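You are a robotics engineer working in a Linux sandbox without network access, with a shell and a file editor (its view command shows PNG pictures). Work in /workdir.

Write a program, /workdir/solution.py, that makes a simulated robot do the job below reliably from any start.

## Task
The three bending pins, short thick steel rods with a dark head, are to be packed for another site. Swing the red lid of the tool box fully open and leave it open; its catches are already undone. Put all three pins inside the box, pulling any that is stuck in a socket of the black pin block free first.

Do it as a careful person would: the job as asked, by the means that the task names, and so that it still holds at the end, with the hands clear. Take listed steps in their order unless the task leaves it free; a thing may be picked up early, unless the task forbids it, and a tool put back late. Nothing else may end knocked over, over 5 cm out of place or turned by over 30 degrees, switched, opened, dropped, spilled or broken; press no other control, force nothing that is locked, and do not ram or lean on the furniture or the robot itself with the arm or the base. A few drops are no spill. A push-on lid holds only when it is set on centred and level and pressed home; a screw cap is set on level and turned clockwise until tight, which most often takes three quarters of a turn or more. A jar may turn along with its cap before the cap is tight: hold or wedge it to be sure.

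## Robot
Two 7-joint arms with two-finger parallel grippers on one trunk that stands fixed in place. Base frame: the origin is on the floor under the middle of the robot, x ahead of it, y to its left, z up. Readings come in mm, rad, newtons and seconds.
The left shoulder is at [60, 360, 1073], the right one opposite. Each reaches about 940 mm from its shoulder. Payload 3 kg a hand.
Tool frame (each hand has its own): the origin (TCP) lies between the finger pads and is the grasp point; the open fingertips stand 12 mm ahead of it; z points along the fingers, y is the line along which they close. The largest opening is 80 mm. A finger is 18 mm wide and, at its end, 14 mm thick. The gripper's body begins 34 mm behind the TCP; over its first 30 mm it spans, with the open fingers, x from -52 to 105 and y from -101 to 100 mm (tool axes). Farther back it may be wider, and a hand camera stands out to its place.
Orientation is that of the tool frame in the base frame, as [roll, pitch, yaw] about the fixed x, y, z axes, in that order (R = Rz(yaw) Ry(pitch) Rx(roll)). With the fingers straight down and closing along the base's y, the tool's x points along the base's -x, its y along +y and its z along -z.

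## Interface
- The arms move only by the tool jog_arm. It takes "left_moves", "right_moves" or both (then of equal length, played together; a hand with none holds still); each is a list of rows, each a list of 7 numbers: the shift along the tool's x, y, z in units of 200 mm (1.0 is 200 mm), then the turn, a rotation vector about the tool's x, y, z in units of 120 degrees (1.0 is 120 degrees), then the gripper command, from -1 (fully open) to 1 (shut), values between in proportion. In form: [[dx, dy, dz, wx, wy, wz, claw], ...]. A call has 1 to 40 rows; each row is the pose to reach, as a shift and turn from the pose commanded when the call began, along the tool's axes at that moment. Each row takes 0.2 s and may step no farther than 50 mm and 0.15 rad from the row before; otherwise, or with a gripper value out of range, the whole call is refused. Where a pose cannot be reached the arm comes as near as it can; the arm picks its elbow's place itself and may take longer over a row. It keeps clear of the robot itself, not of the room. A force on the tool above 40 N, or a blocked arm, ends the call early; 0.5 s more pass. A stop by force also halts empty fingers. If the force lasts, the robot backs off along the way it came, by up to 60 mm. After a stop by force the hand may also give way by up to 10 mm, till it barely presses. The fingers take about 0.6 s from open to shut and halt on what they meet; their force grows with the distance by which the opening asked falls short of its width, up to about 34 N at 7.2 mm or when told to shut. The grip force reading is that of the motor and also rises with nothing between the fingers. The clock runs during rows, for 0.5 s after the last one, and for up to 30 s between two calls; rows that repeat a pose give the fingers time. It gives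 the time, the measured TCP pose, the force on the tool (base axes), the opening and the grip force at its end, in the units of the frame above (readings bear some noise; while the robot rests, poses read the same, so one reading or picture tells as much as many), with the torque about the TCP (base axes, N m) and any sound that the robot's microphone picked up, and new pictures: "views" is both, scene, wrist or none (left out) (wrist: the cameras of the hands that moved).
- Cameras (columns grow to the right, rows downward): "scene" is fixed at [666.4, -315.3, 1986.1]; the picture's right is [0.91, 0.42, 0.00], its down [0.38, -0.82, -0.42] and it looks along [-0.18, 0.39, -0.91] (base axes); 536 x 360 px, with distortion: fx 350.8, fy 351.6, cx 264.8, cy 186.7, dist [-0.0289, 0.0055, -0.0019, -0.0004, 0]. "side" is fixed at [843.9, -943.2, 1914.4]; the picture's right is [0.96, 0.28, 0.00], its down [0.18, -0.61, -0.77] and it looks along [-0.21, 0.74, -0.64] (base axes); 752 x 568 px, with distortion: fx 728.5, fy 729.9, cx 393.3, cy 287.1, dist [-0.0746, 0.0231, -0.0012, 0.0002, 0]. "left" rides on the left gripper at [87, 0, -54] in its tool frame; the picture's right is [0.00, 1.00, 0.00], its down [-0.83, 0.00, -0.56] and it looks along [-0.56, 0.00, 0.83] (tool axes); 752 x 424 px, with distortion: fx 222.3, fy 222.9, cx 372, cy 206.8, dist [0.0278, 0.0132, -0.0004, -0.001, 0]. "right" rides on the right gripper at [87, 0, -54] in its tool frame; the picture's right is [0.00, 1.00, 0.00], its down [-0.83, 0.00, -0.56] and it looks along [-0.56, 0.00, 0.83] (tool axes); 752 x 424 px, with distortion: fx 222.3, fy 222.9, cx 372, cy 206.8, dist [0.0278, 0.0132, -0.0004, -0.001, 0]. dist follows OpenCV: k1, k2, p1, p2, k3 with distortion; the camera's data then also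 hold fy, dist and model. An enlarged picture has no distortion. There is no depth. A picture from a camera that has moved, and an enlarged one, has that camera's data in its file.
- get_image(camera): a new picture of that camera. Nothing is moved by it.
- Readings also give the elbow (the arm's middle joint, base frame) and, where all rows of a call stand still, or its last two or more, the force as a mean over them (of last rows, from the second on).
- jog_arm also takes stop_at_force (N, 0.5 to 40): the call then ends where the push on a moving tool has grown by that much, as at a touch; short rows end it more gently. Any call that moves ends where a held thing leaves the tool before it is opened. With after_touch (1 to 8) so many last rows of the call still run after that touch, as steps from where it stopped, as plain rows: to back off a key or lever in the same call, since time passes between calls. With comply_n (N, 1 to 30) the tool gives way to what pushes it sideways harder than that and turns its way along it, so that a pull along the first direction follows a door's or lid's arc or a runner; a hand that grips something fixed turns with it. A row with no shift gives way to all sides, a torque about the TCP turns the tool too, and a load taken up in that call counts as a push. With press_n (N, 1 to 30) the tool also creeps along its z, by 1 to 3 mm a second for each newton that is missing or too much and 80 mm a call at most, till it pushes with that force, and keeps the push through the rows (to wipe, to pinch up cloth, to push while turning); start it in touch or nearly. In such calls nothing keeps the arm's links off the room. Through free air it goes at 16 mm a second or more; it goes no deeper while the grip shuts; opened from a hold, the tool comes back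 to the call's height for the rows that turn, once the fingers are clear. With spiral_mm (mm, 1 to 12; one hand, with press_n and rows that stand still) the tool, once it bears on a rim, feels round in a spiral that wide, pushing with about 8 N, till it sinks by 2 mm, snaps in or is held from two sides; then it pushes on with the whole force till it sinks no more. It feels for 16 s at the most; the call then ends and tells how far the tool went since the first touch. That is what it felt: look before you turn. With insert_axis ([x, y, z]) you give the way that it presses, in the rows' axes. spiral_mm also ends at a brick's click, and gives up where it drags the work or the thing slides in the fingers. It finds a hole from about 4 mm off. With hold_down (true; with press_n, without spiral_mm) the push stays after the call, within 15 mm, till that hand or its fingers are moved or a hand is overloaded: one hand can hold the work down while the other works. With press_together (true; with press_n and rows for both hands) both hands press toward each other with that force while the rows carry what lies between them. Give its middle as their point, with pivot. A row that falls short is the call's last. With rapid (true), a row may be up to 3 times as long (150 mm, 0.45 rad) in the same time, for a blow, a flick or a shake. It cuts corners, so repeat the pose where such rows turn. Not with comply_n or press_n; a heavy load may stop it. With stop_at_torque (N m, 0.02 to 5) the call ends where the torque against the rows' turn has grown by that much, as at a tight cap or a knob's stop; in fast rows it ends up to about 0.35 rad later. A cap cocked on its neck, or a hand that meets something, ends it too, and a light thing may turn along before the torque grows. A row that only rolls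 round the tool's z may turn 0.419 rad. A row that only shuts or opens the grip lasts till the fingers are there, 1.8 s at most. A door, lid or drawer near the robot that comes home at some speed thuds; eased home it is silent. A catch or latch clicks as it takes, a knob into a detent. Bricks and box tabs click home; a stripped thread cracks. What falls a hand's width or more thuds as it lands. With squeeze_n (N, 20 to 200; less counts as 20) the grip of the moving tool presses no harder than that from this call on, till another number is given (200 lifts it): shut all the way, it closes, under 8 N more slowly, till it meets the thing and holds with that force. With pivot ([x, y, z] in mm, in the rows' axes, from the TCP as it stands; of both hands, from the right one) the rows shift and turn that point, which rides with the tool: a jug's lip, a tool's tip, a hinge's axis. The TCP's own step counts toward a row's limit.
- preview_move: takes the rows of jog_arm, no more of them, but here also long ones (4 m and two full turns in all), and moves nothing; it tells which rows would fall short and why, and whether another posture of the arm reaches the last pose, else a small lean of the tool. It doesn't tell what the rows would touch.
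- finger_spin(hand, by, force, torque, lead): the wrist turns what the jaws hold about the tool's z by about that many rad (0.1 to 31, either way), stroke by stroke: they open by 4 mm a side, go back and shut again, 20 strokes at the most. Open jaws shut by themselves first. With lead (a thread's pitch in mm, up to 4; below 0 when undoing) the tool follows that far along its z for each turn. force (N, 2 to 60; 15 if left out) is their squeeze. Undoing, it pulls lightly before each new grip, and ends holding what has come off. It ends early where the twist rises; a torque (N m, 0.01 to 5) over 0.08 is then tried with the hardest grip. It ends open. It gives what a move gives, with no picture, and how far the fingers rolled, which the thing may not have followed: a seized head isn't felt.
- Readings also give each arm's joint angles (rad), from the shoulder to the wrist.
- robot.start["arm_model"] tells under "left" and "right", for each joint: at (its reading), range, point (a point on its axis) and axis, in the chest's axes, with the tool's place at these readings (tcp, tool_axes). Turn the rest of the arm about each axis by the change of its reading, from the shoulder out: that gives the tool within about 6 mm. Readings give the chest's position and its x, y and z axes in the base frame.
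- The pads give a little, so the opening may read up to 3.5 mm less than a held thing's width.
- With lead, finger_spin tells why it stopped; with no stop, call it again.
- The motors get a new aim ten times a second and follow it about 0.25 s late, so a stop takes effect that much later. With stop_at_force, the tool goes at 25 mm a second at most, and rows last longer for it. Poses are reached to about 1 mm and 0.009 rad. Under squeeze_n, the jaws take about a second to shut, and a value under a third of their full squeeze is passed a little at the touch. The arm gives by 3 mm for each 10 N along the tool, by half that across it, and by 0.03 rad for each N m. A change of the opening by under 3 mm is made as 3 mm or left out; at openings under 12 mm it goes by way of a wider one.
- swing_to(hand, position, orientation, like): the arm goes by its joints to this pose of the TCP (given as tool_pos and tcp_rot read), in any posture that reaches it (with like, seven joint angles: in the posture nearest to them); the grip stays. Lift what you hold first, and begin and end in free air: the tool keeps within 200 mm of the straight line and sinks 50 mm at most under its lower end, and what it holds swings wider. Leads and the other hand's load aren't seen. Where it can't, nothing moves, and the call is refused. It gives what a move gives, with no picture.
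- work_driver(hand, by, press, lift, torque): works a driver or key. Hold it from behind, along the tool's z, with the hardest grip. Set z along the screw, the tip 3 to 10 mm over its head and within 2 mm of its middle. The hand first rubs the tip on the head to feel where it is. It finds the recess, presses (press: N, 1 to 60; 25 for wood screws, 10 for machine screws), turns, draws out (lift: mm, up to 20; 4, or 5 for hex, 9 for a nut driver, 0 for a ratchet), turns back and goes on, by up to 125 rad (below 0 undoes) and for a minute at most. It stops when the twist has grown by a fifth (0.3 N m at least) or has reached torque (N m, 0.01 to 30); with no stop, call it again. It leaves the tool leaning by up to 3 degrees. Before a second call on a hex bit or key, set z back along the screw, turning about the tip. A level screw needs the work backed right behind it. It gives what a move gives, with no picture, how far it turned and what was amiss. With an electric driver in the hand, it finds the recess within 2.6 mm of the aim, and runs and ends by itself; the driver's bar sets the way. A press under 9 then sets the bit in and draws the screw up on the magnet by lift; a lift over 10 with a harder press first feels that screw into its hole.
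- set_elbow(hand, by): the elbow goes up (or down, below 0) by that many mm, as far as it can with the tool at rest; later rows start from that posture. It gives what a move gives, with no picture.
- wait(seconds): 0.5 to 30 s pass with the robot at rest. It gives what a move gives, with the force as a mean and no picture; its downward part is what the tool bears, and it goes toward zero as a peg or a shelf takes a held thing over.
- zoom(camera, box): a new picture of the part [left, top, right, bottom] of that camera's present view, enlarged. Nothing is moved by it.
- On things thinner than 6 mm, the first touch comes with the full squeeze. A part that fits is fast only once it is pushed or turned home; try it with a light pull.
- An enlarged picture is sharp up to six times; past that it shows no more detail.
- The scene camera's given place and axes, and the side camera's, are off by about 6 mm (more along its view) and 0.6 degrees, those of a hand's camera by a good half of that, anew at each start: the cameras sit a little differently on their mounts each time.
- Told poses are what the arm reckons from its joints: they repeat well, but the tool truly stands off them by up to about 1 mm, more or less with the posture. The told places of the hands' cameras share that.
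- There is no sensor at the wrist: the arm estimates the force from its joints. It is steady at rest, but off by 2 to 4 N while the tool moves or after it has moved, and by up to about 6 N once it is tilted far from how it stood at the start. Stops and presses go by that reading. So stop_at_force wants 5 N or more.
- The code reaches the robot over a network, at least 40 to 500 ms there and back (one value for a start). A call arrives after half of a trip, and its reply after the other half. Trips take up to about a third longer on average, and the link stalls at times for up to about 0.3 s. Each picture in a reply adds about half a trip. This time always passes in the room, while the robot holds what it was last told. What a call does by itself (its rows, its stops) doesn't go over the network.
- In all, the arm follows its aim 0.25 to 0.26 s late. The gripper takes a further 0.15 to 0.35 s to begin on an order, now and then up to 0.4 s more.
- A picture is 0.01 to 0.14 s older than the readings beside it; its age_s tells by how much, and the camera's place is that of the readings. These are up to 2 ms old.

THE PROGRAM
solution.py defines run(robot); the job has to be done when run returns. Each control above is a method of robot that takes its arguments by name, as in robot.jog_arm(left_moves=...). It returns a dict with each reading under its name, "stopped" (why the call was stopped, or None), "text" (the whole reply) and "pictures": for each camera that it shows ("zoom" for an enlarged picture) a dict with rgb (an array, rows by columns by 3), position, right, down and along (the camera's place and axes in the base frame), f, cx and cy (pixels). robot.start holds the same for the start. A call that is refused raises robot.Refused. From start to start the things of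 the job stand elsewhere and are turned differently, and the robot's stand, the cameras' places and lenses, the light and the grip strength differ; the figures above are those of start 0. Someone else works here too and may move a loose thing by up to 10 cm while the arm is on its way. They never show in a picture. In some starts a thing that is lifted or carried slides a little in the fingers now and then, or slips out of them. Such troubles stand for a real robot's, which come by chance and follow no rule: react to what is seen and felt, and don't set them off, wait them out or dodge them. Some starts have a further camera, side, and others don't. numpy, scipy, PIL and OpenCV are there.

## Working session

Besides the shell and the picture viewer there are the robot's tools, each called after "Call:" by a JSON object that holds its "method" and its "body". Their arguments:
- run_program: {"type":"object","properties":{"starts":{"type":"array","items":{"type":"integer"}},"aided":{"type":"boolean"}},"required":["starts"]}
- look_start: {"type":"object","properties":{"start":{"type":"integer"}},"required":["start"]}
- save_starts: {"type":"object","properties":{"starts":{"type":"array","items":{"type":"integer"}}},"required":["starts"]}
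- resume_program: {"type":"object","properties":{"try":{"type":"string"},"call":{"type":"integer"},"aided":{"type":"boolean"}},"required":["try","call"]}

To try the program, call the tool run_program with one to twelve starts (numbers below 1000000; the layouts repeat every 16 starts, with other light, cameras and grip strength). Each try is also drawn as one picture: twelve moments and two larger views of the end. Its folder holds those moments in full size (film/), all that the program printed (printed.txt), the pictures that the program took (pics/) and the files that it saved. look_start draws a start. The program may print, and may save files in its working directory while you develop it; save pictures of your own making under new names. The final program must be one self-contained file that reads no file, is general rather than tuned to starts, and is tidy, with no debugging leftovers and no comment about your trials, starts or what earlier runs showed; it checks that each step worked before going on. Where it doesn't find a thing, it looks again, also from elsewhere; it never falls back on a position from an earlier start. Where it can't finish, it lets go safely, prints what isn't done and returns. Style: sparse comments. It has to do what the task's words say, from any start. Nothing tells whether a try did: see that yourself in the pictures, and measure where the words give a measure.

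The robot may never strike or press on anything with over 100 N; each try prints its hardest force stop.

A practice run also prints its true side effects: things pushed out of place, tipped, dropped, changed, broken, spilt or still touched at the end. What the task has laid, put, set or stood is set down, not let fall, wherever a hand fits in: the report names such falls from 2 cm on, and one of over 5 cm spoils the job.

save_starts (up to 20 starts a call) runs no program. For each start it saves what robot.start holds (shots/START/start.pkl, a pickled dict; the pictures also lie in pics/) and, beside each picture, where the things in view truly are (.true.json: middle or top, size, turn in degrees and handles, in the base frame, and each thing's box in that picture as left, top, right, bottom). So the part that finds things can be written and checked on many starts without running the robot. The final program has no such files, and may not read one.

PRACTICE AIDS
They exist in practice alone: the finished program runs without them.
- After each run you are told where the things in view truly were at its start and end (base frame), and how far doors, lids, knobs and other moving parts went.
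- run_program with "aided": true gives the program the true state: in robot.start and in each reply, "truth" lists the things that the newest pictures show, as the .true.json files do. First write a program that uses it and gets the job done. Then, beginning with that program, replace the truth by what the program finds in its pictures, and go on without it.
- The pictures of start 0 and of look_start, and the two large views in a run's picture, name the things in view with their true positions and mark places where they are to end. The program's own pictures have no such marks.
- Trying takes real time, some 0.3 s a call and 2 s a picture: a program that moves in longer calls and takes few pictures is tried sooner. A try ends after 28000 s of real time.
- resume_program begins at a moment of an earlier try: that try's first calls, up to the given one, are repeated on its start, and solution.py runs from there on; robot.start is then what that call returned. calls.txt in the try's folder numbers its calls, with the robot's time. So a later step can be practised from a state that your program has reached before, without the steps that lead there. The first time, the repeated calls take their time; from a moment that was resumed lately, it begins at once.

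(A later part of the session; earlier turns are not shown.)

```bash
cd /workdir/dev && cat p5_job.py
```

```text
SURVEY = [(620, -330, 180), (600, -60, 180), (640, -200, -90), (560, 200, 180), (560, -520, 180), (560, 450, 180)]
TRUNK = solid([-90, 0, 1200], [110, 45, 500])
CLUTTER_HEIGHT = 270.0
BOX_SHIFT = 28.0


class Job:
    def __init__(self, robot):
        self.robot, self.reply = robot, robot.start
        self.rng = np.random.default_rng(1)
        self.arms = [Arm(self, "right"), Arm(self, "left")]
        self.overviews = [arm.view(robot.start) for arm in self.arms]
        self.box = self.block = self.worktop = self.handovers = self.box_home = None
        self.loose, self.packed = [], []
        self.failed_picks, self.failed_lays, self.lost_at = [], [], []
        self.stock_taken = self.searched = self.box_shifted = False
        self.swings = self.relays = 0

    @property
    def bench(self):
        return self.box.origin[2] if self.box else BENCH

    @property
    def holder(self):
        return next((arm for arm in self.arms if arm.grip), None)

    def other(self, arm):
        return self.arms[1 - self.arms.index(arm)]

    # Getting about

    def room(self, arm, box=None, without=(), alone=False):
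        """Whatever stands behind the job's things counts as a wall."""
        things = [box or self.box, self.block] + [pin for pin in self.loose if pin not in without]
        solids = [part for thing in things if thing for part in thing.solids()]
        farthest = max([650] + [centre[0] + np.abs(axes[0]) @ half for centre, axes, half in solids])
        back = max(farthest + 30, self.block.origin[0] + 120) if self.block else farthest + 120
        solids += [TRUNK, solid([back + 500, 0, self.bench], [500, 2000, CLUTTER_HEIGHT]),
                   solid([back + 540, 0, 1200], [500, 2000, 1000])]
        other = self.other(arm)
        centres, radii = other.chain.spheres(other.posture[None], other.chain.hand_spheres(80)[0])
        return Room(self.bench, solids, (centres[0] + Z * 5000 * alone, radii), self.worktop)

    def hazard(self, places):
        """An empty hand keeps high over the clutter; a pin is carried low and over the bench."""
        height = places[:, 2] - self.bench
        if not self.holder:
            return 1 + 3 * ramp(height, 260, 120)
        x, y, _ = self.box.local(places).T
        over_lid = ramp(np.maximum(np.abs(x + 170) - 70, np.abs(y) - BOX_HALF[1]), 50, 0)
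        off_bench = ramp(self.worktop.margin(places), 110, 10) * ~self.box.covers(places)
        return 1 + height / 150 + 3 * over_lid + 15 * off_bench

    def plans(self, arm, options, rooms, opening, **how):
        if not options:
            return []
        return best_plans(arm.chain, options, rooms, arm.chain.hand_spheres(opening), self.rng, arm.posture, **how)

    def travel(self, arm, plans):
        """Swings to the first posture of the best plan that has a clear way, and gives that plan."""
        room, grip = self.room(arm), arm.grip
        for plan in plans:
            hops = arm.route(plan.postures[0], room, self.hazard, self.rng)
            if hops is None:
                continue
            arm.parked = False
            for hop in hops:
                there = arm.swing(hop)
                if grip:
                    self.check_hold(arm)
                if not there:
                    raise Trouble(f"the {arm.side} arm was stopped on its way")
            return plan
        raise Trouble(f"the {arm.side} arm has no clear way")

    def park(self, arm):
        if not arm.parked:
            place = np.array([280.0, -470.0 * arm.chain.mirror, 1380.0])
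            options = [(0, [(place, hand_frame(yaw * DEG))], None) for yaw in range(0, 360, 45)]
            self.travel(arm, self.plans(arm, options, self.room(arm), 80))
            arm.parked = True

    def look(self, target, yaws, distance):
        options = look_options(target, yaws, distance)
        arms = sorted(self.arms, key=lambda arm: np.linalg.norm(arm.chain.point[0] - target) + 120 * arm.parked)
        for arm in [self.holder] if self.holder else arms:
            if self.plans(arm, options, self.room(arm, alone=True), 80):
                self.park(self.other(arm))
                self.travel(arm, self.plans(arm, options, self.room(arm), 80))
                if not arm.grip and arm.opening < 75:
                    arm.set_fingers(80)
                return arm.view()
        raise Trouble("no arm can look there")

    def look_at_box(self, from_behind=False):
        box = self.box
        yaws = [(abs(k) * 0.1, box.yaw + np.pi * from_behind + k * DEG) for k in (0, -25, 25, -50, 50)]
        yaws += [(cost + 12, yaw + np.pi) for cost, yaw in yaws]
        if box.lid:
            return self.look(box.on_body([-20, 0, RIM]), yaws, 360)
        return self.look(box.on_body([20, 0, LID_TOP]), yaws, 280)

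    def look_over_bench(self, places):
        """Gives a picture of each place that an arm can look at."""
        for x, y, yaw in places:
            yaws = [(abs(k) * 0.15, (yaw + k) * DEG) for k in (0, -20, 20, -45, 45)]
            try:
                yield self.look(np.array([x, y, self.bench]), yaws, 430)
            except Trouble as trouble:
                print("Skipping a look:", trouble)

    # Finding things

    def place_box(self, box):
        if self.box:
            self.packed = [Pin(box.on_body(self.box.local(pin.top)), box.axes @ self.box.axes.T @ pin.way)
                           for pin in self.packed]
            if np.linalg.norm(box.origin - self.box.origin) > 15:
                self.handovers = None
        self.box = box

    def find_box(self):
        """Gives a near picture of the box; searches the bench if it is not where it was."""
        self.box = self.box or spot_box(self.overviews, self.bench)
        if self.box and not self.block:
            self.block = spot_block(self.overviews, self.box)
        elsewhere = self.look_over_bench(SURVEY[::-1])
        for _ in SURVEY:
            box = None
            if self.box:
                view = self.look_at_box()
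                if box := refind_box(view, self.box):
                    self.place_box(box)
                    return view
                box = spot_box([view], self.bench)
            if not box and (view := next(elsewhere, None)):
                box = spot_box([view], self.bench)
            if box:
                self.place_box(box)
        raise Trouble("the tool box was not found")

    def take_stock(self):
        view = self.find_box()
        if not self.worktop:
            self.overviews.append(view)
        if self.box.lid > LID_UPRIGHT and not self.holder:
            seen = packed_pins([view], self.box)
            if len(seen) < len(self.packed):
                seen = max(seen, packed_pins([self.look_at_box(from_behind=True)], self.box), key=len)
            self.packed = seen
        self.stock_taken = True

    def find_pins(self):
        views = []
        places = [(*place[:2], yaw) for place in self.lost_at for yaw in (180, -90, 90)]
        for view in self.look_over_bench(places + SURVEY):
            views.append(view)
            if len(views) >= 2:
                self.loose = self.pins_seen(views)
                if len(self.loose) + len(self.packed) >= PINS:
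                    break
        if not self.worktop:
            self.worktop = Worktop(self.overviews + views, self.box, self.loose + [self.block])
        self.lost_at, self.searched = [], True

    def pins_seen(self, views):
        if not self.worktop or not self.block:
            self.block = spot_block(views, self.box) or self.block
        standing = standing_pins(views, self.box, self.block) if self.block else []
        screens = self.box.screens() + [part for thing in [self.block] + standing if thing for part in thing.solids()]
        lying = lying_pins(views, screens, BENCH_MIDDLE + Z * (self.bench + LYING_HEIGHT), BENCH_HALF)
        return standing + [pin for pin in lying if not self.block or pin.middle[0] < self.block.origin[0] + 110]

    def note_lost_pin(self, place):
        self.lost_at = [place]
        self.stock_taken = self.searched = False

    # The lid

    def lid_plans(self, arm, **how):
        angles = [self.box.lid, *np.linspace(self.box.lid, LID_OPEN, 9), LID_OPEN]
        rooms = [self.room(arm, replace(self.box, lid=angle), **how) for angle in angles]
        return self.plans(arm, lid_options(self.box), rooms, 80, with_fingers=False, tries=24)

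    def open_lid(self):
        arm = max(self.arms, key=lambda one: best_score(self.lid_plans(one, alone=True)))
        self.park(self.other(arm))
        plan = self.travel(arm, self.lid_plans(arm))
        self.stock_taken = False
        if not self.swings:
            self.box_home = self.box.origin
        try:
            if arm.opening < 78:
                arm.set_fingers(80)
            swing = self.reach_for_tab(arm, plan.note)
            arm.set_fingers(0, squeeze_n=20)
            self.swing_lid(arm, swing)
            self.box = replace(self.box, lid=LID_OPEN)
            self.swings += 1
        finally:
            arm.set_fingers(80)
            arm.jog([backed_off(arm.aim, 40 if self.box.lid == LID_OPEN else 90)])

    def reach_for_tab(self, arm, leans):
        for stops in ([60], [30, 0]):
            box, share = fit([arm.view()], self.box, 12, turns=())
            if share < 0.35 or np.linalg.norm(box.origin - self.box.origin) > 10:
                raise Trouble("the tab is not where it was")
            self.box = box
            swing = lid_swing(box, *leans, 36)
            if not arm.jog([backed_off(swing[0], distance) for distance in stops], 10, stop_at_force=10):
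                raise Trouble("the hand met something on its way to the tab")
        return swing

    def swing_lid(self, arm, swing):
        """If the hand is stopped before the lid stands upright, it eases the lid back."""
        for first in range(1, len(swing), 7):
            if abs(arm.opening - 2 * TAB_HALF[1]) > 5:
                raise Trouble("the tab is not in the fingers")
            if not arm.jog(swing[first:first + 7], 13, stop_at_force=18):
                reached = np.argmin([np.linalg.norm(place - arm.aim[0]) for place, _ in swing])
                if np.interp(reached, [0, len(swing) - 1], [self.box.lid, LID_OPEN]) > LID_UPRIGHT:
                    return
                arm.jog(swing[reached::-1], 13, stop_at_force=18)
                raise Trouble("the lid did not follow")

    def make_room_for_lid(self):
        """The lid rests on something behind the box, so the box is slid forward a little."""
        options = wall_options(self.box, self.box_home + heading(self.box.yaw) * BOX_SHIFT - self.box.origin)

        def plans(arm, **how):
            return self.plans(arm, options, self.room(arm, **how), APPROACH_OPENING, with_fingers=False)

        arm = max(self.arms, key=lambda one: best_score(plans(one, alone=True)))
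        self.park(self.other(arm))
        poses = self.travel(arm, plans(arm)).poses
        arm.set_fingers(APPROACH_OPENING)
        self.stock_taken = False
        try:
            if not arm.jog(poses[1:2], 10, stop_at_force=10):
                raise Trouble("the hand met something on its way to the box's wall")
            arm.set_fingers(0, squeeze_n=200)
            if not 0.5 < arm.opening < 12:
                raise Trouble("the fingers missed the box's wall")
            self.box_shifted = True
            arm.jog(poses[2:3], 5, stop_at_force=35)
            self.box = self.box.moved((arm.aim[0] - poses[1][0]) * [1, 1, 0], np.zeros(3))
        finally:
            arm.set_fingers(APPROACH_OPENING)
            arm.jog([raised(arm.aim, 60)])

    # The pins

    def check_hold(self, arm):
        if not arm.grip:
            raise Trouble("the pin slipped out of the fingers")

    def pick_plans(self, arm, pin, **how):
        return self.plans(arm, pick_options(pin), self.room(arm, without=[pin], **how), APPROACH_OPENING)

    def box_plans(self, arm, grip, **how):
        options = box_options(self.box, grip, self.packed + self.failed_lays, arm.chain.point[0])
        return self.plans(arm, options, self.room(arm, **how), RELEASE_OPENING, tries=8)

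    def free_spots(self, pins):
        """Bare wood in front of the block, away from the box and from these pins."""
        taken = self.box.screens() + [part for thing in pins + [self.block] if thing for part in thing.solids()]
        spots = self.worktop.spots[distance_to(self.worktop.spots + Z * 20, taken) > 75]
        return spots[spots[:, 0] < (self.block.origin[0] - 40 if self.block else np.inf)]

    def rate_handovers(self):
        """How well the arm that best reaches into the box could take a pin at each spot and yaw."""
        packer = max(self.arms, key=lambda arm: best_score(self.box_plans(arm, LEVEL_GRIP, alone=True)))
        options = []
        for spot, yaw in product(self.free_spots([]), YAWS):
            pin = bench_option(0, spot, yaw * DEG, LEVEL_GRIP)[2]
            for pitch in PITCHES:
                cost, poses, _ = lying_option(pin, False, pitch, 0, LEVEL_GRIP.reach)
                options.append((cost, poses[:3], (*spot[:2], yaw % 180)))
        room = self.room(packer, without=self.loose, alone=True)
        plans = self.plans(packer, options, room, APPROACH_OPENING, tries=4, keep=None)
        return {plan.note: plan.score for plan in plans[::-1]}

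    def relay_plans(self, arm, grip, without):
        """Places on the bench from which the pin can be taken to the box."""
        self.handovers = self.handovers or self.rate_handovers()
        others = [pin for pin in self.loose + self.failed_lays if pin not in without]
        options = [bench_option(8 * ramp(self.worktop.margin(spot), 200, 80) - score, spot, yaw * DEG, grip)
                   for spot, yaw in product(self.free_spots(others), YAWS)
                   if (score := self.handovers.get((*spot[:2], yaw % 180))) is not None]
        options = sorted(options, key=lambda option: option[0])[:200]
        return self.plans(arm, options, self.room(arm, without=without, alone=True), RELEASE_OPENING, tries=6)

    def lay_plans(self, arm, grip, without=(), **how):
        """Into the box if there is room to spare, else onto the bench to be gripped anew."""
        lays = self.box_plans(arm, grip, **how)
        yield from (plan for plan in lays if self.relays > 1 or plan.gap > 7 and crowding(plan.note, self.packed) < 5)
        yield from self.relay_plans(arm, grip, without)
        yield from lays

    def choose_pin(self):
        """The arm and the pin that are easiest, best without a hand-over by way of the bench."""
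        choices = []
        for arm in self.arms:
            picks = []
            for pin in self.loose:
                failures = sum(tried is arm and np.linalg.norm(place - pin.middle) < 20
                               for tried, place in self.failed_picks)
                picks += [(plan.score - 80 * failures, plan.note, pin)
                          for plan in self.pick_plans(arm, pin, alone=True)[:1]]
            for score, grip, pin in sorted(picks, key=lambda pick: -pick[0]):
                if lay := next(self.lay_plans(arm, grip, [pin], alone=True), None):
                    choices.append((score + 100 * self.box.covers(lay.note.middle), arm, pin))
                    break
        if not choices:
            raise Trouble("no pin can be taken to the box")
        return max(choices, key=lambda choice: choice[0])[1:]

    def pick(self, arm, pin):
        self.failed_picks.append((arm, pin.middle))
        self.park(self.other(arm))
        plan = self.travel(arm, self.pick_plans(arm, pin))
        arm.set_fingers(APPROACH_OPENING)
        self.loose.remove(pin)
        poses, self.searched = plan.poses, False
        try:
            for stage in (1, 2):
                poses = self.aim_at_pin(arm, pin, plan)
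                if not arm.jog(poses[1:stage + 1], 10, stop_at_force=12) and not arm.is_at(poses[2], 5):
                    raise Trouble("the hand met something on its way to the pin")
            arm.set_fingers(0, squeeze_n=200)
            if not is_pin_wide(arm.opening):
                raise Trouble("the fingers missed the pin")
            arm.grip = plan.note
            self.pull_free(arm, poses[2:])
        except Trouble:
            arm.grip = None
            arm.set_fingers(APPROACH_OPENING)
            arm.jog([poses[1], poses[0]] if arm.is_at(poses[2], 30) else [poses[0]])
            raise
        self.failed_picks.pop()

    def aim_at_pin(self, arm, pin, plan):
        """The plan's poses, put right by a picture from close by."""
        seen = refind_pin(arm.view(), pin, self.box, self.block)
        if seen is None or any(np.linalg.norm(seen.middle - other.middle) < 20 for other in self.loose):
            raise Trouble("the pin is not where it was")
        shift, sine = seen.middle - pin.middle, np.cross(pin.way, seen.way)[2] * np.sign(pin.way @ seen.way)
        if np.linalg.norm(np.cross(shift, pin.way)) > 14 or np.linalg.norm(shift) > 25 or abs(sine) > 0.17:
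            self.loose.append(seen)
            raise Trouble("the pin has been moved")
        spin = turn(Z, sine)
        return [(seen.middle + spin @ (place - pin.middle), spin @ frame) for place, frame in plan.poses]

    def pull_free(self, arm, poses):
        """Lifts the pin straight up, and twists it to and fro if it sticks."""
        for twist in (0, 10, -10, 15, -15):
            way = [(place, turn(Z, twist * DEG) @ frame) for place, frame in poses[1:]]
            if twist:
                arm.jog([(arm.aim[0] + Z * 4, way[0][1])], 4)
            arm.jog([pose for pose in way if pose[0][2] > arm.aim[0][2]], 6, stop_at_force=34)
            self.check_hold(arm)
            if arm.is_at(way[-1], 9):
                return
        arm.jog([poses[0]], 6, stop_at_force=15)
        raise Trouble("the pin did not come free")

    def lay(self, arm, plans):
        plan = self.travel(arm, plans)
        in_box = self.box.covers(plan.note.middle)
        if in_box:
            view = arm.view()
            box, share = best_fit([fit([view], self.box, reach) for reach in (12, 110)])
            if share < 0.45 or np.linalg.norm(box.origin - self.box.origin) > 12:
                self.stock_taken = False
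                raise Trouble("the box is not where it was")
        try:
            down = arm.jog(plan.poses[1:], 8, stop_at_force=25)
            self.check_hold(arm)
            if not down and not arm.is_at(plan.poses[-1], 16, 0.3):
                self.failed_lays.append(plan.note)
                raise Trouble("the pin met something on its way down")
            arm.grip = None
            arm.set_fingers(RELEASE_OPENING + 4 * (arm.opening > 22))
        finally:
            arm.jog([raised(arm.aim, plan.poses[0][0][2] - arm.aim[0][2])], 15)
        self.failed_lays, self.relays = [], 0 if in_box else self.relays + 1
        self.check_laid(arm.view(), plan.note, in_box)

    def check_laid(self, view, pin, in_box):
        if not in_box:
            self.loose.append(refind_pin(view, pin, self.box, self.block) or pin)
            return
        near = [seen for seen in packed_pins([view], self.box) if np.linalg.norm(seen.middle - pin.middle) < 30]
        self.packed.append(pin)
        self.stock_taken = bool(near and self.loose)

    # The whole

    def next_step(self):
        """Does what is due; gives False when nothing is left that could be done."""
        if not self.stock_taken:
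            self.take_stock()
        elif self.holder:
            self.lay(self.holder, self.lay_plans(self.holder, self.holder.grip))
        elif len(self.loose) + len(self.packed) < PINS and not self.searched:
            self.find_pins()
        elif LID_UPRIGHT < self.box.lid < LID_OPEN and self.swings and not self.box_shifted:
            self.make_room_for_lid()
        elif self.box.lid < (LID_OPEN if self.swings < 2 else LID_UPRIGHT):
            self.open_lid()
        elif self.loose:
            self.pick(*self.choose_pin())
        else:
            return False
        return True

    def let_go(self, arm):
        options = [bench_option(np.linalg.norm(spot - arm.aim[0]) * 0.05, spot, yaw * DEG, arm.grip)
                   for spot, yaw in product(self.free_spots(self.loose + self.failed_lays), YAWS)]
        self.lay(arm, self.plans(arm, options, self.room(arm), RELEASE_OPENING, tries=4))

    def attempt(self, step, *arguments):
        """Gives the step's result, or None if it ran into trouble."""
        try:
            return step(*arguments)
        except (Trouble, self.robot.Refused) as trouble:
            print("Trouble:", trouble)
            return None

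    def do(self):
        setbacks = 0
        for _ in range(70):
            going = self.attempt(self.next_step)
            setbacks += going is None
            if going is False or setbacks >= 16:
                break
        for _ in range(3):
            if self.holder:
                self.attempt(self.let_go, self.holder)
        for arm in self.arms * 2:
            if not arm.grip:
                self.attempt(self.park, arm)
        self.report()

    def report(self):
        undone = []
        if not self.box or self.box.lid < LID_OPEN:
            undone.append("the lid is not fully open")
        if len(self.packed) < PINS:
            undone.append(f"only {len(self.packed)} of the {PINS} pins are in the box")
        if not all(arm.parked for arm in self.arms):
            undone.append("the hands are not clear")
        print("Not done: " + "; ".join(undone) if undone else "Done: the lid is open and the pins are in the box")


def run(robot):
    Job(robot).do()
```

```bash
cd /workdir/dev && cat p3_arm.py p4a_view.py p4b_find.py
```

```text
class Arm:
    """Moves one arm, and knows its latest readings and how it holds a pin."""

    def __init__(self, job, side):
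        self.job, self.robot, self.side = job, job.robot, side
        self.chain = Chain(self.robot.start, side)
        self.camera = HandCamera(self.robot.start["pictures"][side])
        self.aim, self.claw = self.pose, -1.0
        self.grip, self.parked = None, False

    def reading(self, name):
        return np.array(self.job.reply[f"{self.side}_{name}"], float)

    @property
    def pose(self):
        return self.reading("tool_pos"), Rotation.from_euler("xyz", self.reading("tcp_rot")).as_matrix()

    @property
    def posture(self):
        return self.reading("joint angles")

    @property
    def opening(self):
        return float(self.reading("opening"))

    def view(self, reply=None):
        reply = reply or self.robot.get_image(camera=self.side)
        return self.camera.view(reply["pictures"][self.side], self.pose, self.opening)

    def is_at(self, pose, distance, angle=0.08):
        place, frame = self.pose
        return (np.linalg.norm(place - pose[0]) < distance
                and Rotation.from_matrix(frame.T @ pose[1]).magnitude() < angle)

    def arrived(self, reply, pose):
        self.job.reply = reply
        there = not reply["stopped"] and self.is_at(pose, 10)
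        self.aim = pose if there else self.pose
        if self.grip and not is_pin_wide(self.opening):
            self.grip = None
            self.job.note_lost_pin(self.pose[0])
        return there

    def jog(self, poses, step=25.0, **options):
        """Goes through the poses in straight lines; tells whether it got to the last one."""
        path, last = [], self.aim
        for pose in poses:
            angle = Rotation.from_matrix(last[1].T @ pose[1]).magnitude()
            n = int(max(np.linalg.norm(pose[0] - last[0]) / step, angle / min(0.12, step / 100))) + 1
            path += [blend(last, pose, (k + 1) / n) for k in range(n)]
            last = pose
        for first in range(0, len(path), 40):
            part = path[first:first + 40]
            place, frame = self.aim
            rows = [[*((p - place) @ frame / 200).tolist(),
                     *(Rotation.from_matrix(frame.T @ R).as_rotvec() / (120 * DEG)).tolist(), self.claw]
                    for p, R in part]
            if not self.arrived(self.robot.jog_arm(**{f"{self.side}_moves": rows}, **options), part[-1]):
                return False
        return True

    def set_fingers(self, opening, **options):
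        self.claw = float(np.clip(1 - opening / 40, -1, 1))
        self.jog([self.aim] * 5, **options)

    def swing(self, posture):
        """Goes by the joints, or else by the same poses in rows; tells whether it got there."""
        poses = list(zip(*self.chain.forward(np.linspace(self.posture, posture, 7)[1:])))
        place, frame = poses[-1]
        try:
            reply = self.robot.swing_to(hand=self.side, position=place.tolist(), like=posture.tolist(),
                                        orientation=Rotation.from_matrix(frame).as_euler("xyz").tolist())
        except self.robot.Refused:
            return self.jog(poses)
        return self.arrived(reply, poses[-1])

    def route(self, goal, room, hazard, rng):
        """Short hops to the goal along the least risky clear way, by two raised corners if need be."""
        chain, now, n = self.chain, self.posture, 500
        hand = chain.hand_spheres(self.opening, self.grip.load() if self.grip else ())
        share = np.sort(rng.choice([0, 0, 0.25, 0.5, 0.75, 1, 1], (n, 2)), axis=1)
        corners = now + (goal - now) * share.reshape(-1, 1)
        place, frame = chain.forward(corners)
        size = np.repeat(np.linspace(0, 1, n) ** 0.7, 2)[:, None]
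        place += rng.uniform([-240, -170, 0], [140, 170, 330], (2 * n, 3)) * size
        place[:, 2] = np.maximum(place[:, 2], np.repeat(room.bench + rng.uniform(-300, 480, n), 2))
        corners = chain.solve(corners, place, frame, 12)[0].reshape(n, 2, 7)
        corners[0] = now, goal
        ways = np.concatenate([np.tile(now, (n, 1, 1)), corners, np.tile(goal, (n, 1, 1))], axis=1)
        legs = (np.abs(np.diff(ways, axis=1)) * JOINT_WEIGHTS).max(2)
        coarse = np.linspace(ways[:, :-1], ways[:, 1:], 11, axis=2)[:, :, 1::2]
        risks = hazard(chain.forward(coarse.reshape(-1, 7))[0]).reshape(n, 3, -1).mean(2)
        order = np.argsort((risks * (legs + 0.2 * (legs > 0.004))).sum(1))
        ends = room.clearance(chain, np.array([now, goal]), hand)
        slack = min(0.05, chain.joint_room(now[None])[0] - 0.01)

        def is_clear(postures, wanted):
            from_ends = np.abs(postures[:, None] - [now, goal]).max(2)
            needed = np.minimum(wanted, (ends - 1 + 40 * from_ends).min(1))
            return (chain.joint_room(postures) > slack).all() and \
                (room.clearance(chain, postures, hand) >= needed).all()

        for wanted in (14, 6):
            for k in order:
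                if is_clear(coarse[k].reshape(-1, 7), wanted):
                    hops = [hop for a, b, leg in zip(ways[k], ways[k, 1:], legs[k]) if leg > 0.004
                            for hop in np.linspace(a, b, int(leg / 0.55) + 2)[1:]]
                    if all(is_clear(np.linspace(a, b, 13), wanted) for a, b in zip([now] + hops, hops)):
                        return hops
        return None


def ramp(values, zero, one):
    return np.clip((values - zero) / (one - zero), 0, 1)


def tints(rgb):
    """Red over green and green over blue as log ratios, and the brightness."""
    rgb = rgb.astype(np.float32)
    logs = np.log(cv2.GaussianBlur(rgb, (0, 0), 0.6) + 4)
    return logs[..., 0] - logs[..., 1], logs[..., 1] - logs[..., 2], rgb.max(2)


def wood_colour(rgb):
    colours = np.stack(tints(rgb), -1).reshape(-1, 3)
    red, warm, value = colours.T
    wooden = (red > 0) & (red < 0.28) & (warm > 0.13) & (warm < 0.38) & (value > 70)
    return np.median(colours[wooden], axis=0) if wooden.mean() > 0.01 else np.array([0.12, 0.22, 165])


def first_hit(origin, points, solids):
    """Where the lines of sight enter a solid, as a share of the way to the points."""
    first = np.full(points.shape[:-1], np.inf)
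    for centre, axes, half in solids:
        start, way = (origin - centre) @ axes, (points - origin) @ axes + 1e-9
        a, b = (-half - start) / way, (half - start) / way
        near, far = np.minimum(a, b).max(-1), np.maximum(a, b).min(-1)
        first = np.where((near < far) & (far > 0), np.minimum(first, near), first)
    return first


class View:
    """A picture with its camera, and how red, dark and wooden each pixel looks."""

    def __init__(self, picture, wood):
        self.axes = np.column_stack([picture[name] for name in ("right", "down", "along")])
        self.place = np.array(picture["position"], float)
        self.focal = np.array([picture["f"], picture.get("fy", picture["f"])])
        self.centre = np.array([picture["cx"], picture["cy"]])
        self.dist = np.array(picture.get("dist", np.zeros(5)), float)
        self.size = np.array(picture["rgb"].shape[1::-1])
        self.opening = None
        red, warm, value = tints(picture["rgb"])
        red, warm, value = red - wood[0], warm - wood[1], value / wood[2]
        wooden = ramp(warm, -0.15, -0.04) * ramp(warm, 0.3, 0.2) * ramp(red, 0.4, 0.25) * ramp(value, 0.25, 0.45)
        self.maps = {"red": ramp(red, 0.2, 0.75) * ramp(warm - 0.3 * red, 0.1, -0.05),
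                     "dark": ramp(value, 0.75, 0.3), "wood": wooden, "not wood": 1 - wooden,
                     "light": np.log(value + 0.05)}

    def project(self, points):
        """Pixels of the points, and which of them are in the picture and clear of the fingers."""
        local = (points - self.place) @ self.axes
        x, y = np.clip(np.moveaxis(local[..., :2] / np.maximum(local[..., 2:], 1), -1, 0), -3, 3)
        k1, k2, p1, p2, k3 = self.dist
        r = x * x + y * y
        gain = 1 + r * (k1 + r * (k2 + r * k3))
        pixels = self.centre + self.focal * np.stack([x * gain + 2 * p1 * x * y + p2 * (r + 2 * x * x),
                                                      y * gain + 2 * p2 * x * y + p1 * (r + 2 * y * y)], -1)
        seen = (local[..., 2] > 20) & (r < 4) & (pixels > 1).all(-1) & (pixels < self.size - 2).all(-1)
        if self.opening is not None:
            beside = np.abs(x) * 93 - self.opening / 2
            seen &= (y < 0.27) | (y < 0.78) & ((beside < -6) | (beside > 85 * y - 4))
        return pixels, seen

    def sample(self, name, points):
        pixels, seen = self.project(points)
        values = ndimage.map_coordinates(self.maps[name], np.moveaxis(pixels[..., ::-1], -1, 0),
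                                         order=1, mode="nearest")
        return values, seen

    def along(self, corners, inside, spacing):
        """Points along a line of corners, with the normals that point away from inside as seen here."""
        edges = np.diff(corners, axis=0)
        ends = np.concatenate([[0], np.cumsum(np.linalg.norm(edges, axis=1))])
        marks = np.arange(spacing / 2, ends[-1], spacing)
        k = np.searchsorted(ends, marks) - 1
        points = corners[k] + unit(edges[k]) * (marks - ends[k])[:, None]
        normals = unit(np.cross(edges[k], points - self.place) + 1e-9)
        return points, normals * np.sign(((points - inside) * normals).sum(1, keepdims=True))

    def outline(self, cloud, spacing):
        """The rim of a convex part, as seen here."""
        middle = cloud.mean(0)
        toward = unit(middle - self.place)
        side = unit(np.cross(toward, [0.6, 0.8, 0.01]))
        local = (cloud - self.place) @ np.column_stack([side, np.cross(toward, side), toward])
        flat = 1000 * local[:, :2] / np.maximum(local[:, 2:], 5)
        hull = cv2.convexHull(flat.astype(np.float32), returnPoints=False).ravel()
        return self.along(cloud[np.append(hull, hull[0])], middle, spacing)

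    def contrasts(self, name, points, normals, reach, blur, screens=()):
        """How strongly a look ends at 41 offsets along each normal, within twice reach; and which are seen."""
        offsets = np.linspace(-2.8, 2.8, 57)[:, None] * reach
        values, seen = self.sample(name, points[:, None] + normals[:, None] * offsets)
        width = 10 * blur / reach
        fall = ndimage.gaussian_filter1d(values, width, order=1, mode="nearest") * width * -2.5
        seen = ndimage.minimum_filter1d(seen, 5) & (first_hit(self.place, points, screens) > 1)[:, None]
        return (np.clip(fall, 0, 1) * seen)[:, 8:-8], seen[:, 28]


def fit(views, thing, reach, shifts=None, turns=(Z,), screens=()):
    """Moves a thing till its outline lies on the pictures' edges; gives it and the share that does."""
    shifts = turn(Z, thing.yaw).T[:2] if shifts is None else shifts
    count = len(shifts) + len(turns)
    steps = {4: 5, 5: 3}.get(count, 8)
    grid = np.stack(np.meshgrid(*[np.linspace(-1, 1, 2 * steps + 1)] * count), -1).reshape(-1, count)
    while True:
        blur = max(0.8 * reach / steps, 0.8)
        rows = [(*view.contrasts(name, points, normals, reach, blur, screens), points, normals)
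                for view in views for name, (points, normals) in thing.edges(view)]
        contrasts, seen, points, normals = (np.concatenate(column) for column in zip(*rows))
        if seen.sum() < 8:
            return thing, 0.0
        contrasts, points, normals = contrasts[seen], points[seen], normals[seen]
        radius = np.linalg.norm(points - thing.middle, axis=1).max()
        moves = np.array([[*way, 0, 0, 0] for way in shifts] + [[0, 0, 0, *axis / radius] for axis in turns])
        levers = np.hstack([normals, np.cross(points - thing.middle, normals)]) @ moves.T
        score = -0.002 * len(points) * (grid ** 2).sum(1)
        for lever, contrast in zip(levers, contrasts):
            score += np.interp(grid @ lever, np.linspace(-2, 2, 41), contrast)
        motion = reach * grid[score.argmax()] @ moves
        thing = thing.moved(motion[:3], motion[3:])
        if reach < 2.1:
            return thing, float((contrasts.max(1) > 0.2).mean())
        reach = max(2, reach * min(0.55, 2.2 / steps))


@dataclass
class Pads:
    """The edges of the dark pads against the pale fingers, which show where a hand's camera really sits."""
    middle: np.ndarray
    frame: np.ndarray
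    opening: float

    def moved(self, shift, spin):
        return Pads(self.middle + shift, turn(spin, 1) @ self.frame, self.opening)

    def edges(self, view):
        for side in (-1, 1):
            corners = self.middle + (PAD_EDGE + Y * self.opening / 2) * [1, side, 1] @ self.frame.T
            yield "dark", view.along(corners, corners.mean(0), 1.0)


class HandCamera:
    """Places a hand's pictures by the tool's pose and by what they show of the pads."""

    def __init__(self, picture):
        self.wood = wood_colour(picture["rgb"])
        self.mounts = []

    def view(self, picture, pose, opening):
        place, frame = pose
        view = View(picture, self.wood)
        if opening > 70:
            pads, _ = fit([view], Pads(place, frame, opening), 12, view.axes.T, ())
            pads, share = fit([view], pads, 2, view.axes.T, [view.axes[:, 2]])
            if share > 0.8:
                self.mounts.append(np.vstack([view.place - pads.middle, view.axes.T]) @ pads.frame)
        if self.mounts:
            mount = np.median(self.mounts, axis=0) @ frame.T
            view.place, view.axes = place + mount[0], mount[1:].T
        view.opening = opening
        return view


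class TopView:
    """What several pictures show of one level, on a grid. Patterns are rows of look, weight and area."""
    STEP = 3.0

    def __init__(self, views, centre, half, screens=(), yaw=0.0):
        x, y = np.meshgrid(*[np.arange(-h, h + 1, self.STEP) for h in half], indexing="ij")
        self.points, self.yaw = centre + np.stack([x, y, 0 * x], -1) @ turn(Z, yaw).T, yaw
        self.views, self.weights, self.layers = views, [], {}
        for view in views:
            seen = view.project(self.points)[1] & (first_hit(view.place, self.points, screens) > 1)
            distance = np.linalg.norm(self.points - view.place, axis=-1)
            self.weights.append(seen * ((view.place[2] - centre[2]) / distance) ** 3 * 400 / distance)
        self.known = sum(self.weights) > 0

    def layer(self, name):
        """The mean look in each cell, and a half where no picture shows it."""
        if name not in self.layers:
            total = sum(view.sample(name, self.points)[0] * w for view, w in zip(self.views, self.weights))
            self.layers[name] = ((total + 5e-7) / (sum(self.weights) + 1e-6)).astype(np.float32)
        return self.layers[name]

    def search(self, pattern, angles, count, apart):
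        """The best places for a pattern: score, point and heading."""
        x, y = np.mgrid[-36:37, -36:37] * self.STEP
        best, bearing = np.full(self.known.shape, -np.inf), np.zeros(self.known.shape)
        for angle in angles:
            along, across = x * np.cos(angle) + y * np.sin(angle), np.abs(y * np.cos(angle) - x * np.sin(angle))
            kernels = {}
            for name, weight, start, end, inner, outer in pattern:
                area = ramp(np.minimum(along - start, end - along), -1.5, 1.5) * (across >= inner) \
                    * ramp(outer - across, -1.5, 1.5)
                kernels[name] = kernels.get(name, 0) + weight * area / area.sum()
            score = sum(cv2.filter2D(self.layer(name) - 0.5, -1, kernel, borderType=cv2.BORDER_CONSTANT)
                        for name, kernel in kernels.items())
            bearing[score > best] = angle
            best = np.maximum(best, score)
        found = []
        for _ in range(count):
            cell = np.unravel_index(best.argmax(), best.shape)
            found.append((best[cell], self.points[cell], self.yaw + bearing[cell]))
            offset = (self.points - self.points[cell]) @ turn(Z, found[-1][2])
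            best[(np.abs(offset[..., :2]) < apart).all(-1)] = -np.inf
        return found


BLOCK_PATTERN = [("dark", 1, -68, 68, 0, 20), ("wood", 0.6, -75, 75, 45, 60),
                 ("wood", 0.2, 88, 104, 0, 25), ("wood", 0.2, -104, -88, 0, 25)]
PIN_PATTERN = [("wood", -1, -40, 54, 0, 6), ("wood", 1, -55, 55, 14, 22), ("wood", 0.3, 64, 74, 0, 8),
               ("dark", 0.8, -55, -44, 0, 8), ("dark", -0.3, -35, 54, 0, 6)]
PACKED_PATTERN = [("light", 1, -46, 46, 0, 7), ("light", -1, -46, 46, 12, 19)]
BENCH_MIDDLE, BENCH_HALF = np.array([650.0, 0.0, 0.0]), (400, 750)
LOW_CLUTTER = 40.0


def mean_look(views, name, points, screens=()):
    """The mean look of the points in each picture that shows most of them."""
    looks = []
    for view in views:
        values, seen = view.sample(name, points)
        seen &= first_hit(view.place, points, screens) > 1
        if seen.mean() > 0.6:
            looks.append(values[seen].mean())
    return looks


def large_patches(mask, share):
    """The patches of a mask that have at least this share of the largest one's area."""
    labels, _ = ndimage.label(mask)
    areas = np.bincount(labels[mask], minlength=1)
    return mask & (areas[labels] >= share * areas.max())


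def best_fit(fits):
    return max(fits, key=lambda item: item[1], default=(None, 0))


def tab_evidence(views, box):
    """Above 0 where the pictures show a tab at this lid's front, below 0 where they show none."""
    x, y = np.meshgrid(np.arange(109, 124, 2.0), [-70, -60, -50, -24, -8, 8, 24, 50, 60, 70])
    points = box.on_lid(np.stack([x, y, 0 * x + TAB[2]], -1))
    total = 0.0
    for view in views:
        red, seen = view.sample("red", points)
        front, _, height = box.local(view.place) - TAB
        if seen.all() and -0.1 * height < front < 2 * height:
            total += (red[3:7].mean(0) - red[np.r_[:3, 7:10]].mean(0)).max() - 0.25
    return total


def facing_right_way(views, box):
    if box.lid:
        return box
    return max(box, box.moved(np.zeros(3), Z * np.pi), key=lambda way: tab_evidence(views, way))


def spot_box(views, bench):
    """The box, shut or open, from the largest red patch; None if no lid fits it."""
    found = []
    for lid in (0.0, LID_OPEN):
        middle = Box(np.zeros(3), 0.0, lid).on_lid(Z * (LID_TOP - 15))
        top = TopView(views, BENCH_MIDDLE + Z * (bench + middle[2]), BENCH_HALF)
        patch = top.points[large_patches(top.layer("red") > 0.6, 1.0)]
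        if len(patch) < 100:
            continue
        centre, (length, width), angle = cv2.minAreaRect(patch[:, :2].astype(np.float32))
        for yaw in (angle + 90 * (length > width) + np.array([0, 180])) * DEG:
            origin = np.array([*centre, bench]) - heading(yaw) * middle[0]
            found.append(fit(views, Box(origin, yaw, lid), 60))
    box, share = best_fit(found)
    if box and len(views) > 1:
        lifted, better = fit(views, box, 50, (X, Y, Z))
        if abs(lifted.origin[2] - bench) > 10 and better > share + 0.15:
            box, share = lifted, better
    return facing_right_way(views, box) if share > 0.45 else None


def refind_box(view, guess):
    """The box near where it was, with its lid at any angle; None if the picture doesn't bear that out."""
    box, share = fit([view], guess, 30)
    if share < 0.72:
        angles = [*np.arange(0, 96, 5) * DEG, LID_OPEN]
        others = [fit([view], replace(guess, lid=angle), 12) for angle in angles]
        box, share = best_fit([(box, share), fit([view], guess, 110)] + others)
    return facing_right_way([view], box) if share > 0.6 else None


def spot_block(views, box):
    screens = box.screens()
    top = TopView(views, BENCH_MIDDLE + Z * (box.origin[2] + 12), BENCH_HALF, screens)
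    found = []
    for score, place, yaw in top.search(BLOCK_PATTERN, np.arange(0, 180, 10) * DEG, 4, 60):
        block, share = fit(views, Block(place - Z * 12, yaw), 20, screens=screens)
        found.append((block, score + 2 * share))
    block, score = best_fit(found)
    return block if score > 1.3 else None


def is_standing(views, pin, screens):
    """Every picture is dark where the head would be, and most show steel just over the socket."""
    head = mean_look(views, "dark", rod(pin.at(3), pin.at(HEAD_LENGTH - 3), 5), screens)
    shaft = mean_look(views, "dark", rod(pin.at(60), pin.at(72), 4), screens)
    return min(head, default=0) > 0.65 and np.median(shaft or 0) < 0.85


def standing_pins(views, box, block):
    pins = [Pin(socket + Z * (BLOCK_PLATE + PIN_LENGTH), -Z) for socket in block.sockets()]
    return [pin for pin in pins if is_standing(views, pin, box.screens())]


def lying_pins(views, screens, centre, half):
    """Steel rods with a dark end on the wood, the clearest first."""
    found = []
    for score, place, yaw in TopView(views, centre, half, screens).search(
            PIN_PATTERN, np.arange(0, 360, 7.5) * DEG, 7, (70, 16)):
        if score > 1:
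            pin, share = fit(views, Pin(place - heading(yaw) * PIN_LENGTH / 2, heading(yaw)), 8, screens=screens)
            red = mean_look(views, "red", rod(pin.at(60), pin.at(PIN_LENGTH - 5), 4), screens)
            if share > 0.55 and score + share > 1.85 and min(red, default=0) < 0.4:
                found.append((score + share, pin))
    return distinct([pin for _, pin in sorted(found, key=lambda item: -item[0])])


def packed_pins(views, box):
    """Bright streaks on the dark floor of the box."""
    top = TopView(views, box.on_body(Z * (FLOOR + 14)), np.array(BOX_HALF) - WALL - 3, box.solids(), box.yaw)
    top.layers["light"] = np.where(top.known, top.layer("light") - np.median(top.layer("light")) + 0.5, 0.5)
    streaks = top.search(PACKED_PATTERN, np.arange(0, 180, 5) * DEG, PINS, (85, 15))
    return distinct([Pin(place - heading(yaw) * PIN_LENGTH / 2 - Z * 3, heading(yaw))
                     for score, place, yaw in streaks if score > 0.56])


def distinct(pins):
    return [pin for k, pin in enumerate(pins)
            if all(distance_to(pin.middle, other.solids()) > 3 for other in pins[:k])]


@dataclass
class Socketed:
    """A standing pin together with its block, whose long edges steady the fit."""
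    pin: Pin
    block: Block

    @property
    def middle(self):
        return self.pin.middle

    @property
    def yaw(self):
        return self.block.yaw

    def moved(self, shift, spin):
        return Socketed(self.pin.moved(shift, spin), self.block.moved(shift, spin))

    def edges(self, view):
        return [*self.pin.edges(view), *self.block.edges(view)]


def refind_pin(view, pin, box, block):
    """The pin as seen from close by, or None."""
    screens = box.screens()
    if pin.upright:
        found, share = fit([view], Socketed(pin, block), 10, turns=(), screens=screens)
        return found.pin if share > 0.3 and is_standing([view], found.pin, screens) else None
    near = lying_pins([view], screens + (block.solids() if block else []), pin.middle, (170, 170))
    return min(near, key=lambda other: np.linalg.norm(other.middle - pin.middle), default=None)


class Worktop:
    """The front edge of the bench, its bare spots, and the other things that lie on it."""

    def __init__(self, views, box, things):
        solids = [part for thing in things if thing for part in thing.solids()]
        top = TopView(views, BENCH_MIDDLE + Z * box.origin[2], BENCH_HALF, box.screens() + solids)
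        wood = (top.layer("wood") > 0.75) | (distance_to(top.points, solids) < 20)
        wood = large_patches(ndimage.binary_closing(wood, iterations=3), 0.2)
        self.edge = np.median(top.points[wood.argmax(0), 0, 0][wood.any(0)])
        bare = (ndimage.distance_transform_edt(wood) * top.STEP > 75) & (self.margin(top.points) > 90)
        self.spots = top.points[::10, ::10][bare[::10, ::10]]
        clutter = ~wood & top.known & (self.margin(top.points) > 15) & (distance_to(top.points, box.screens()) > 30)
        self.corner, self.to_clutter = top.points[0, 0], ndimage.distance_transform_edt(~clutter) * top.STEP

    def margin(self, points):
        return points[..., 0] - self.edge

    def clearance(self, points):
        x, y, z = np.moveaxis(points - self.corner, -1, 0)
        beside = ndimage.map_coordinates(self.to_clutter, np.array([x, y]) / TopView.STEP, order=0, mode="nearest")
        return np.hypot(beside, np.maximum(z - LOW_CLUTTER, 0))
```

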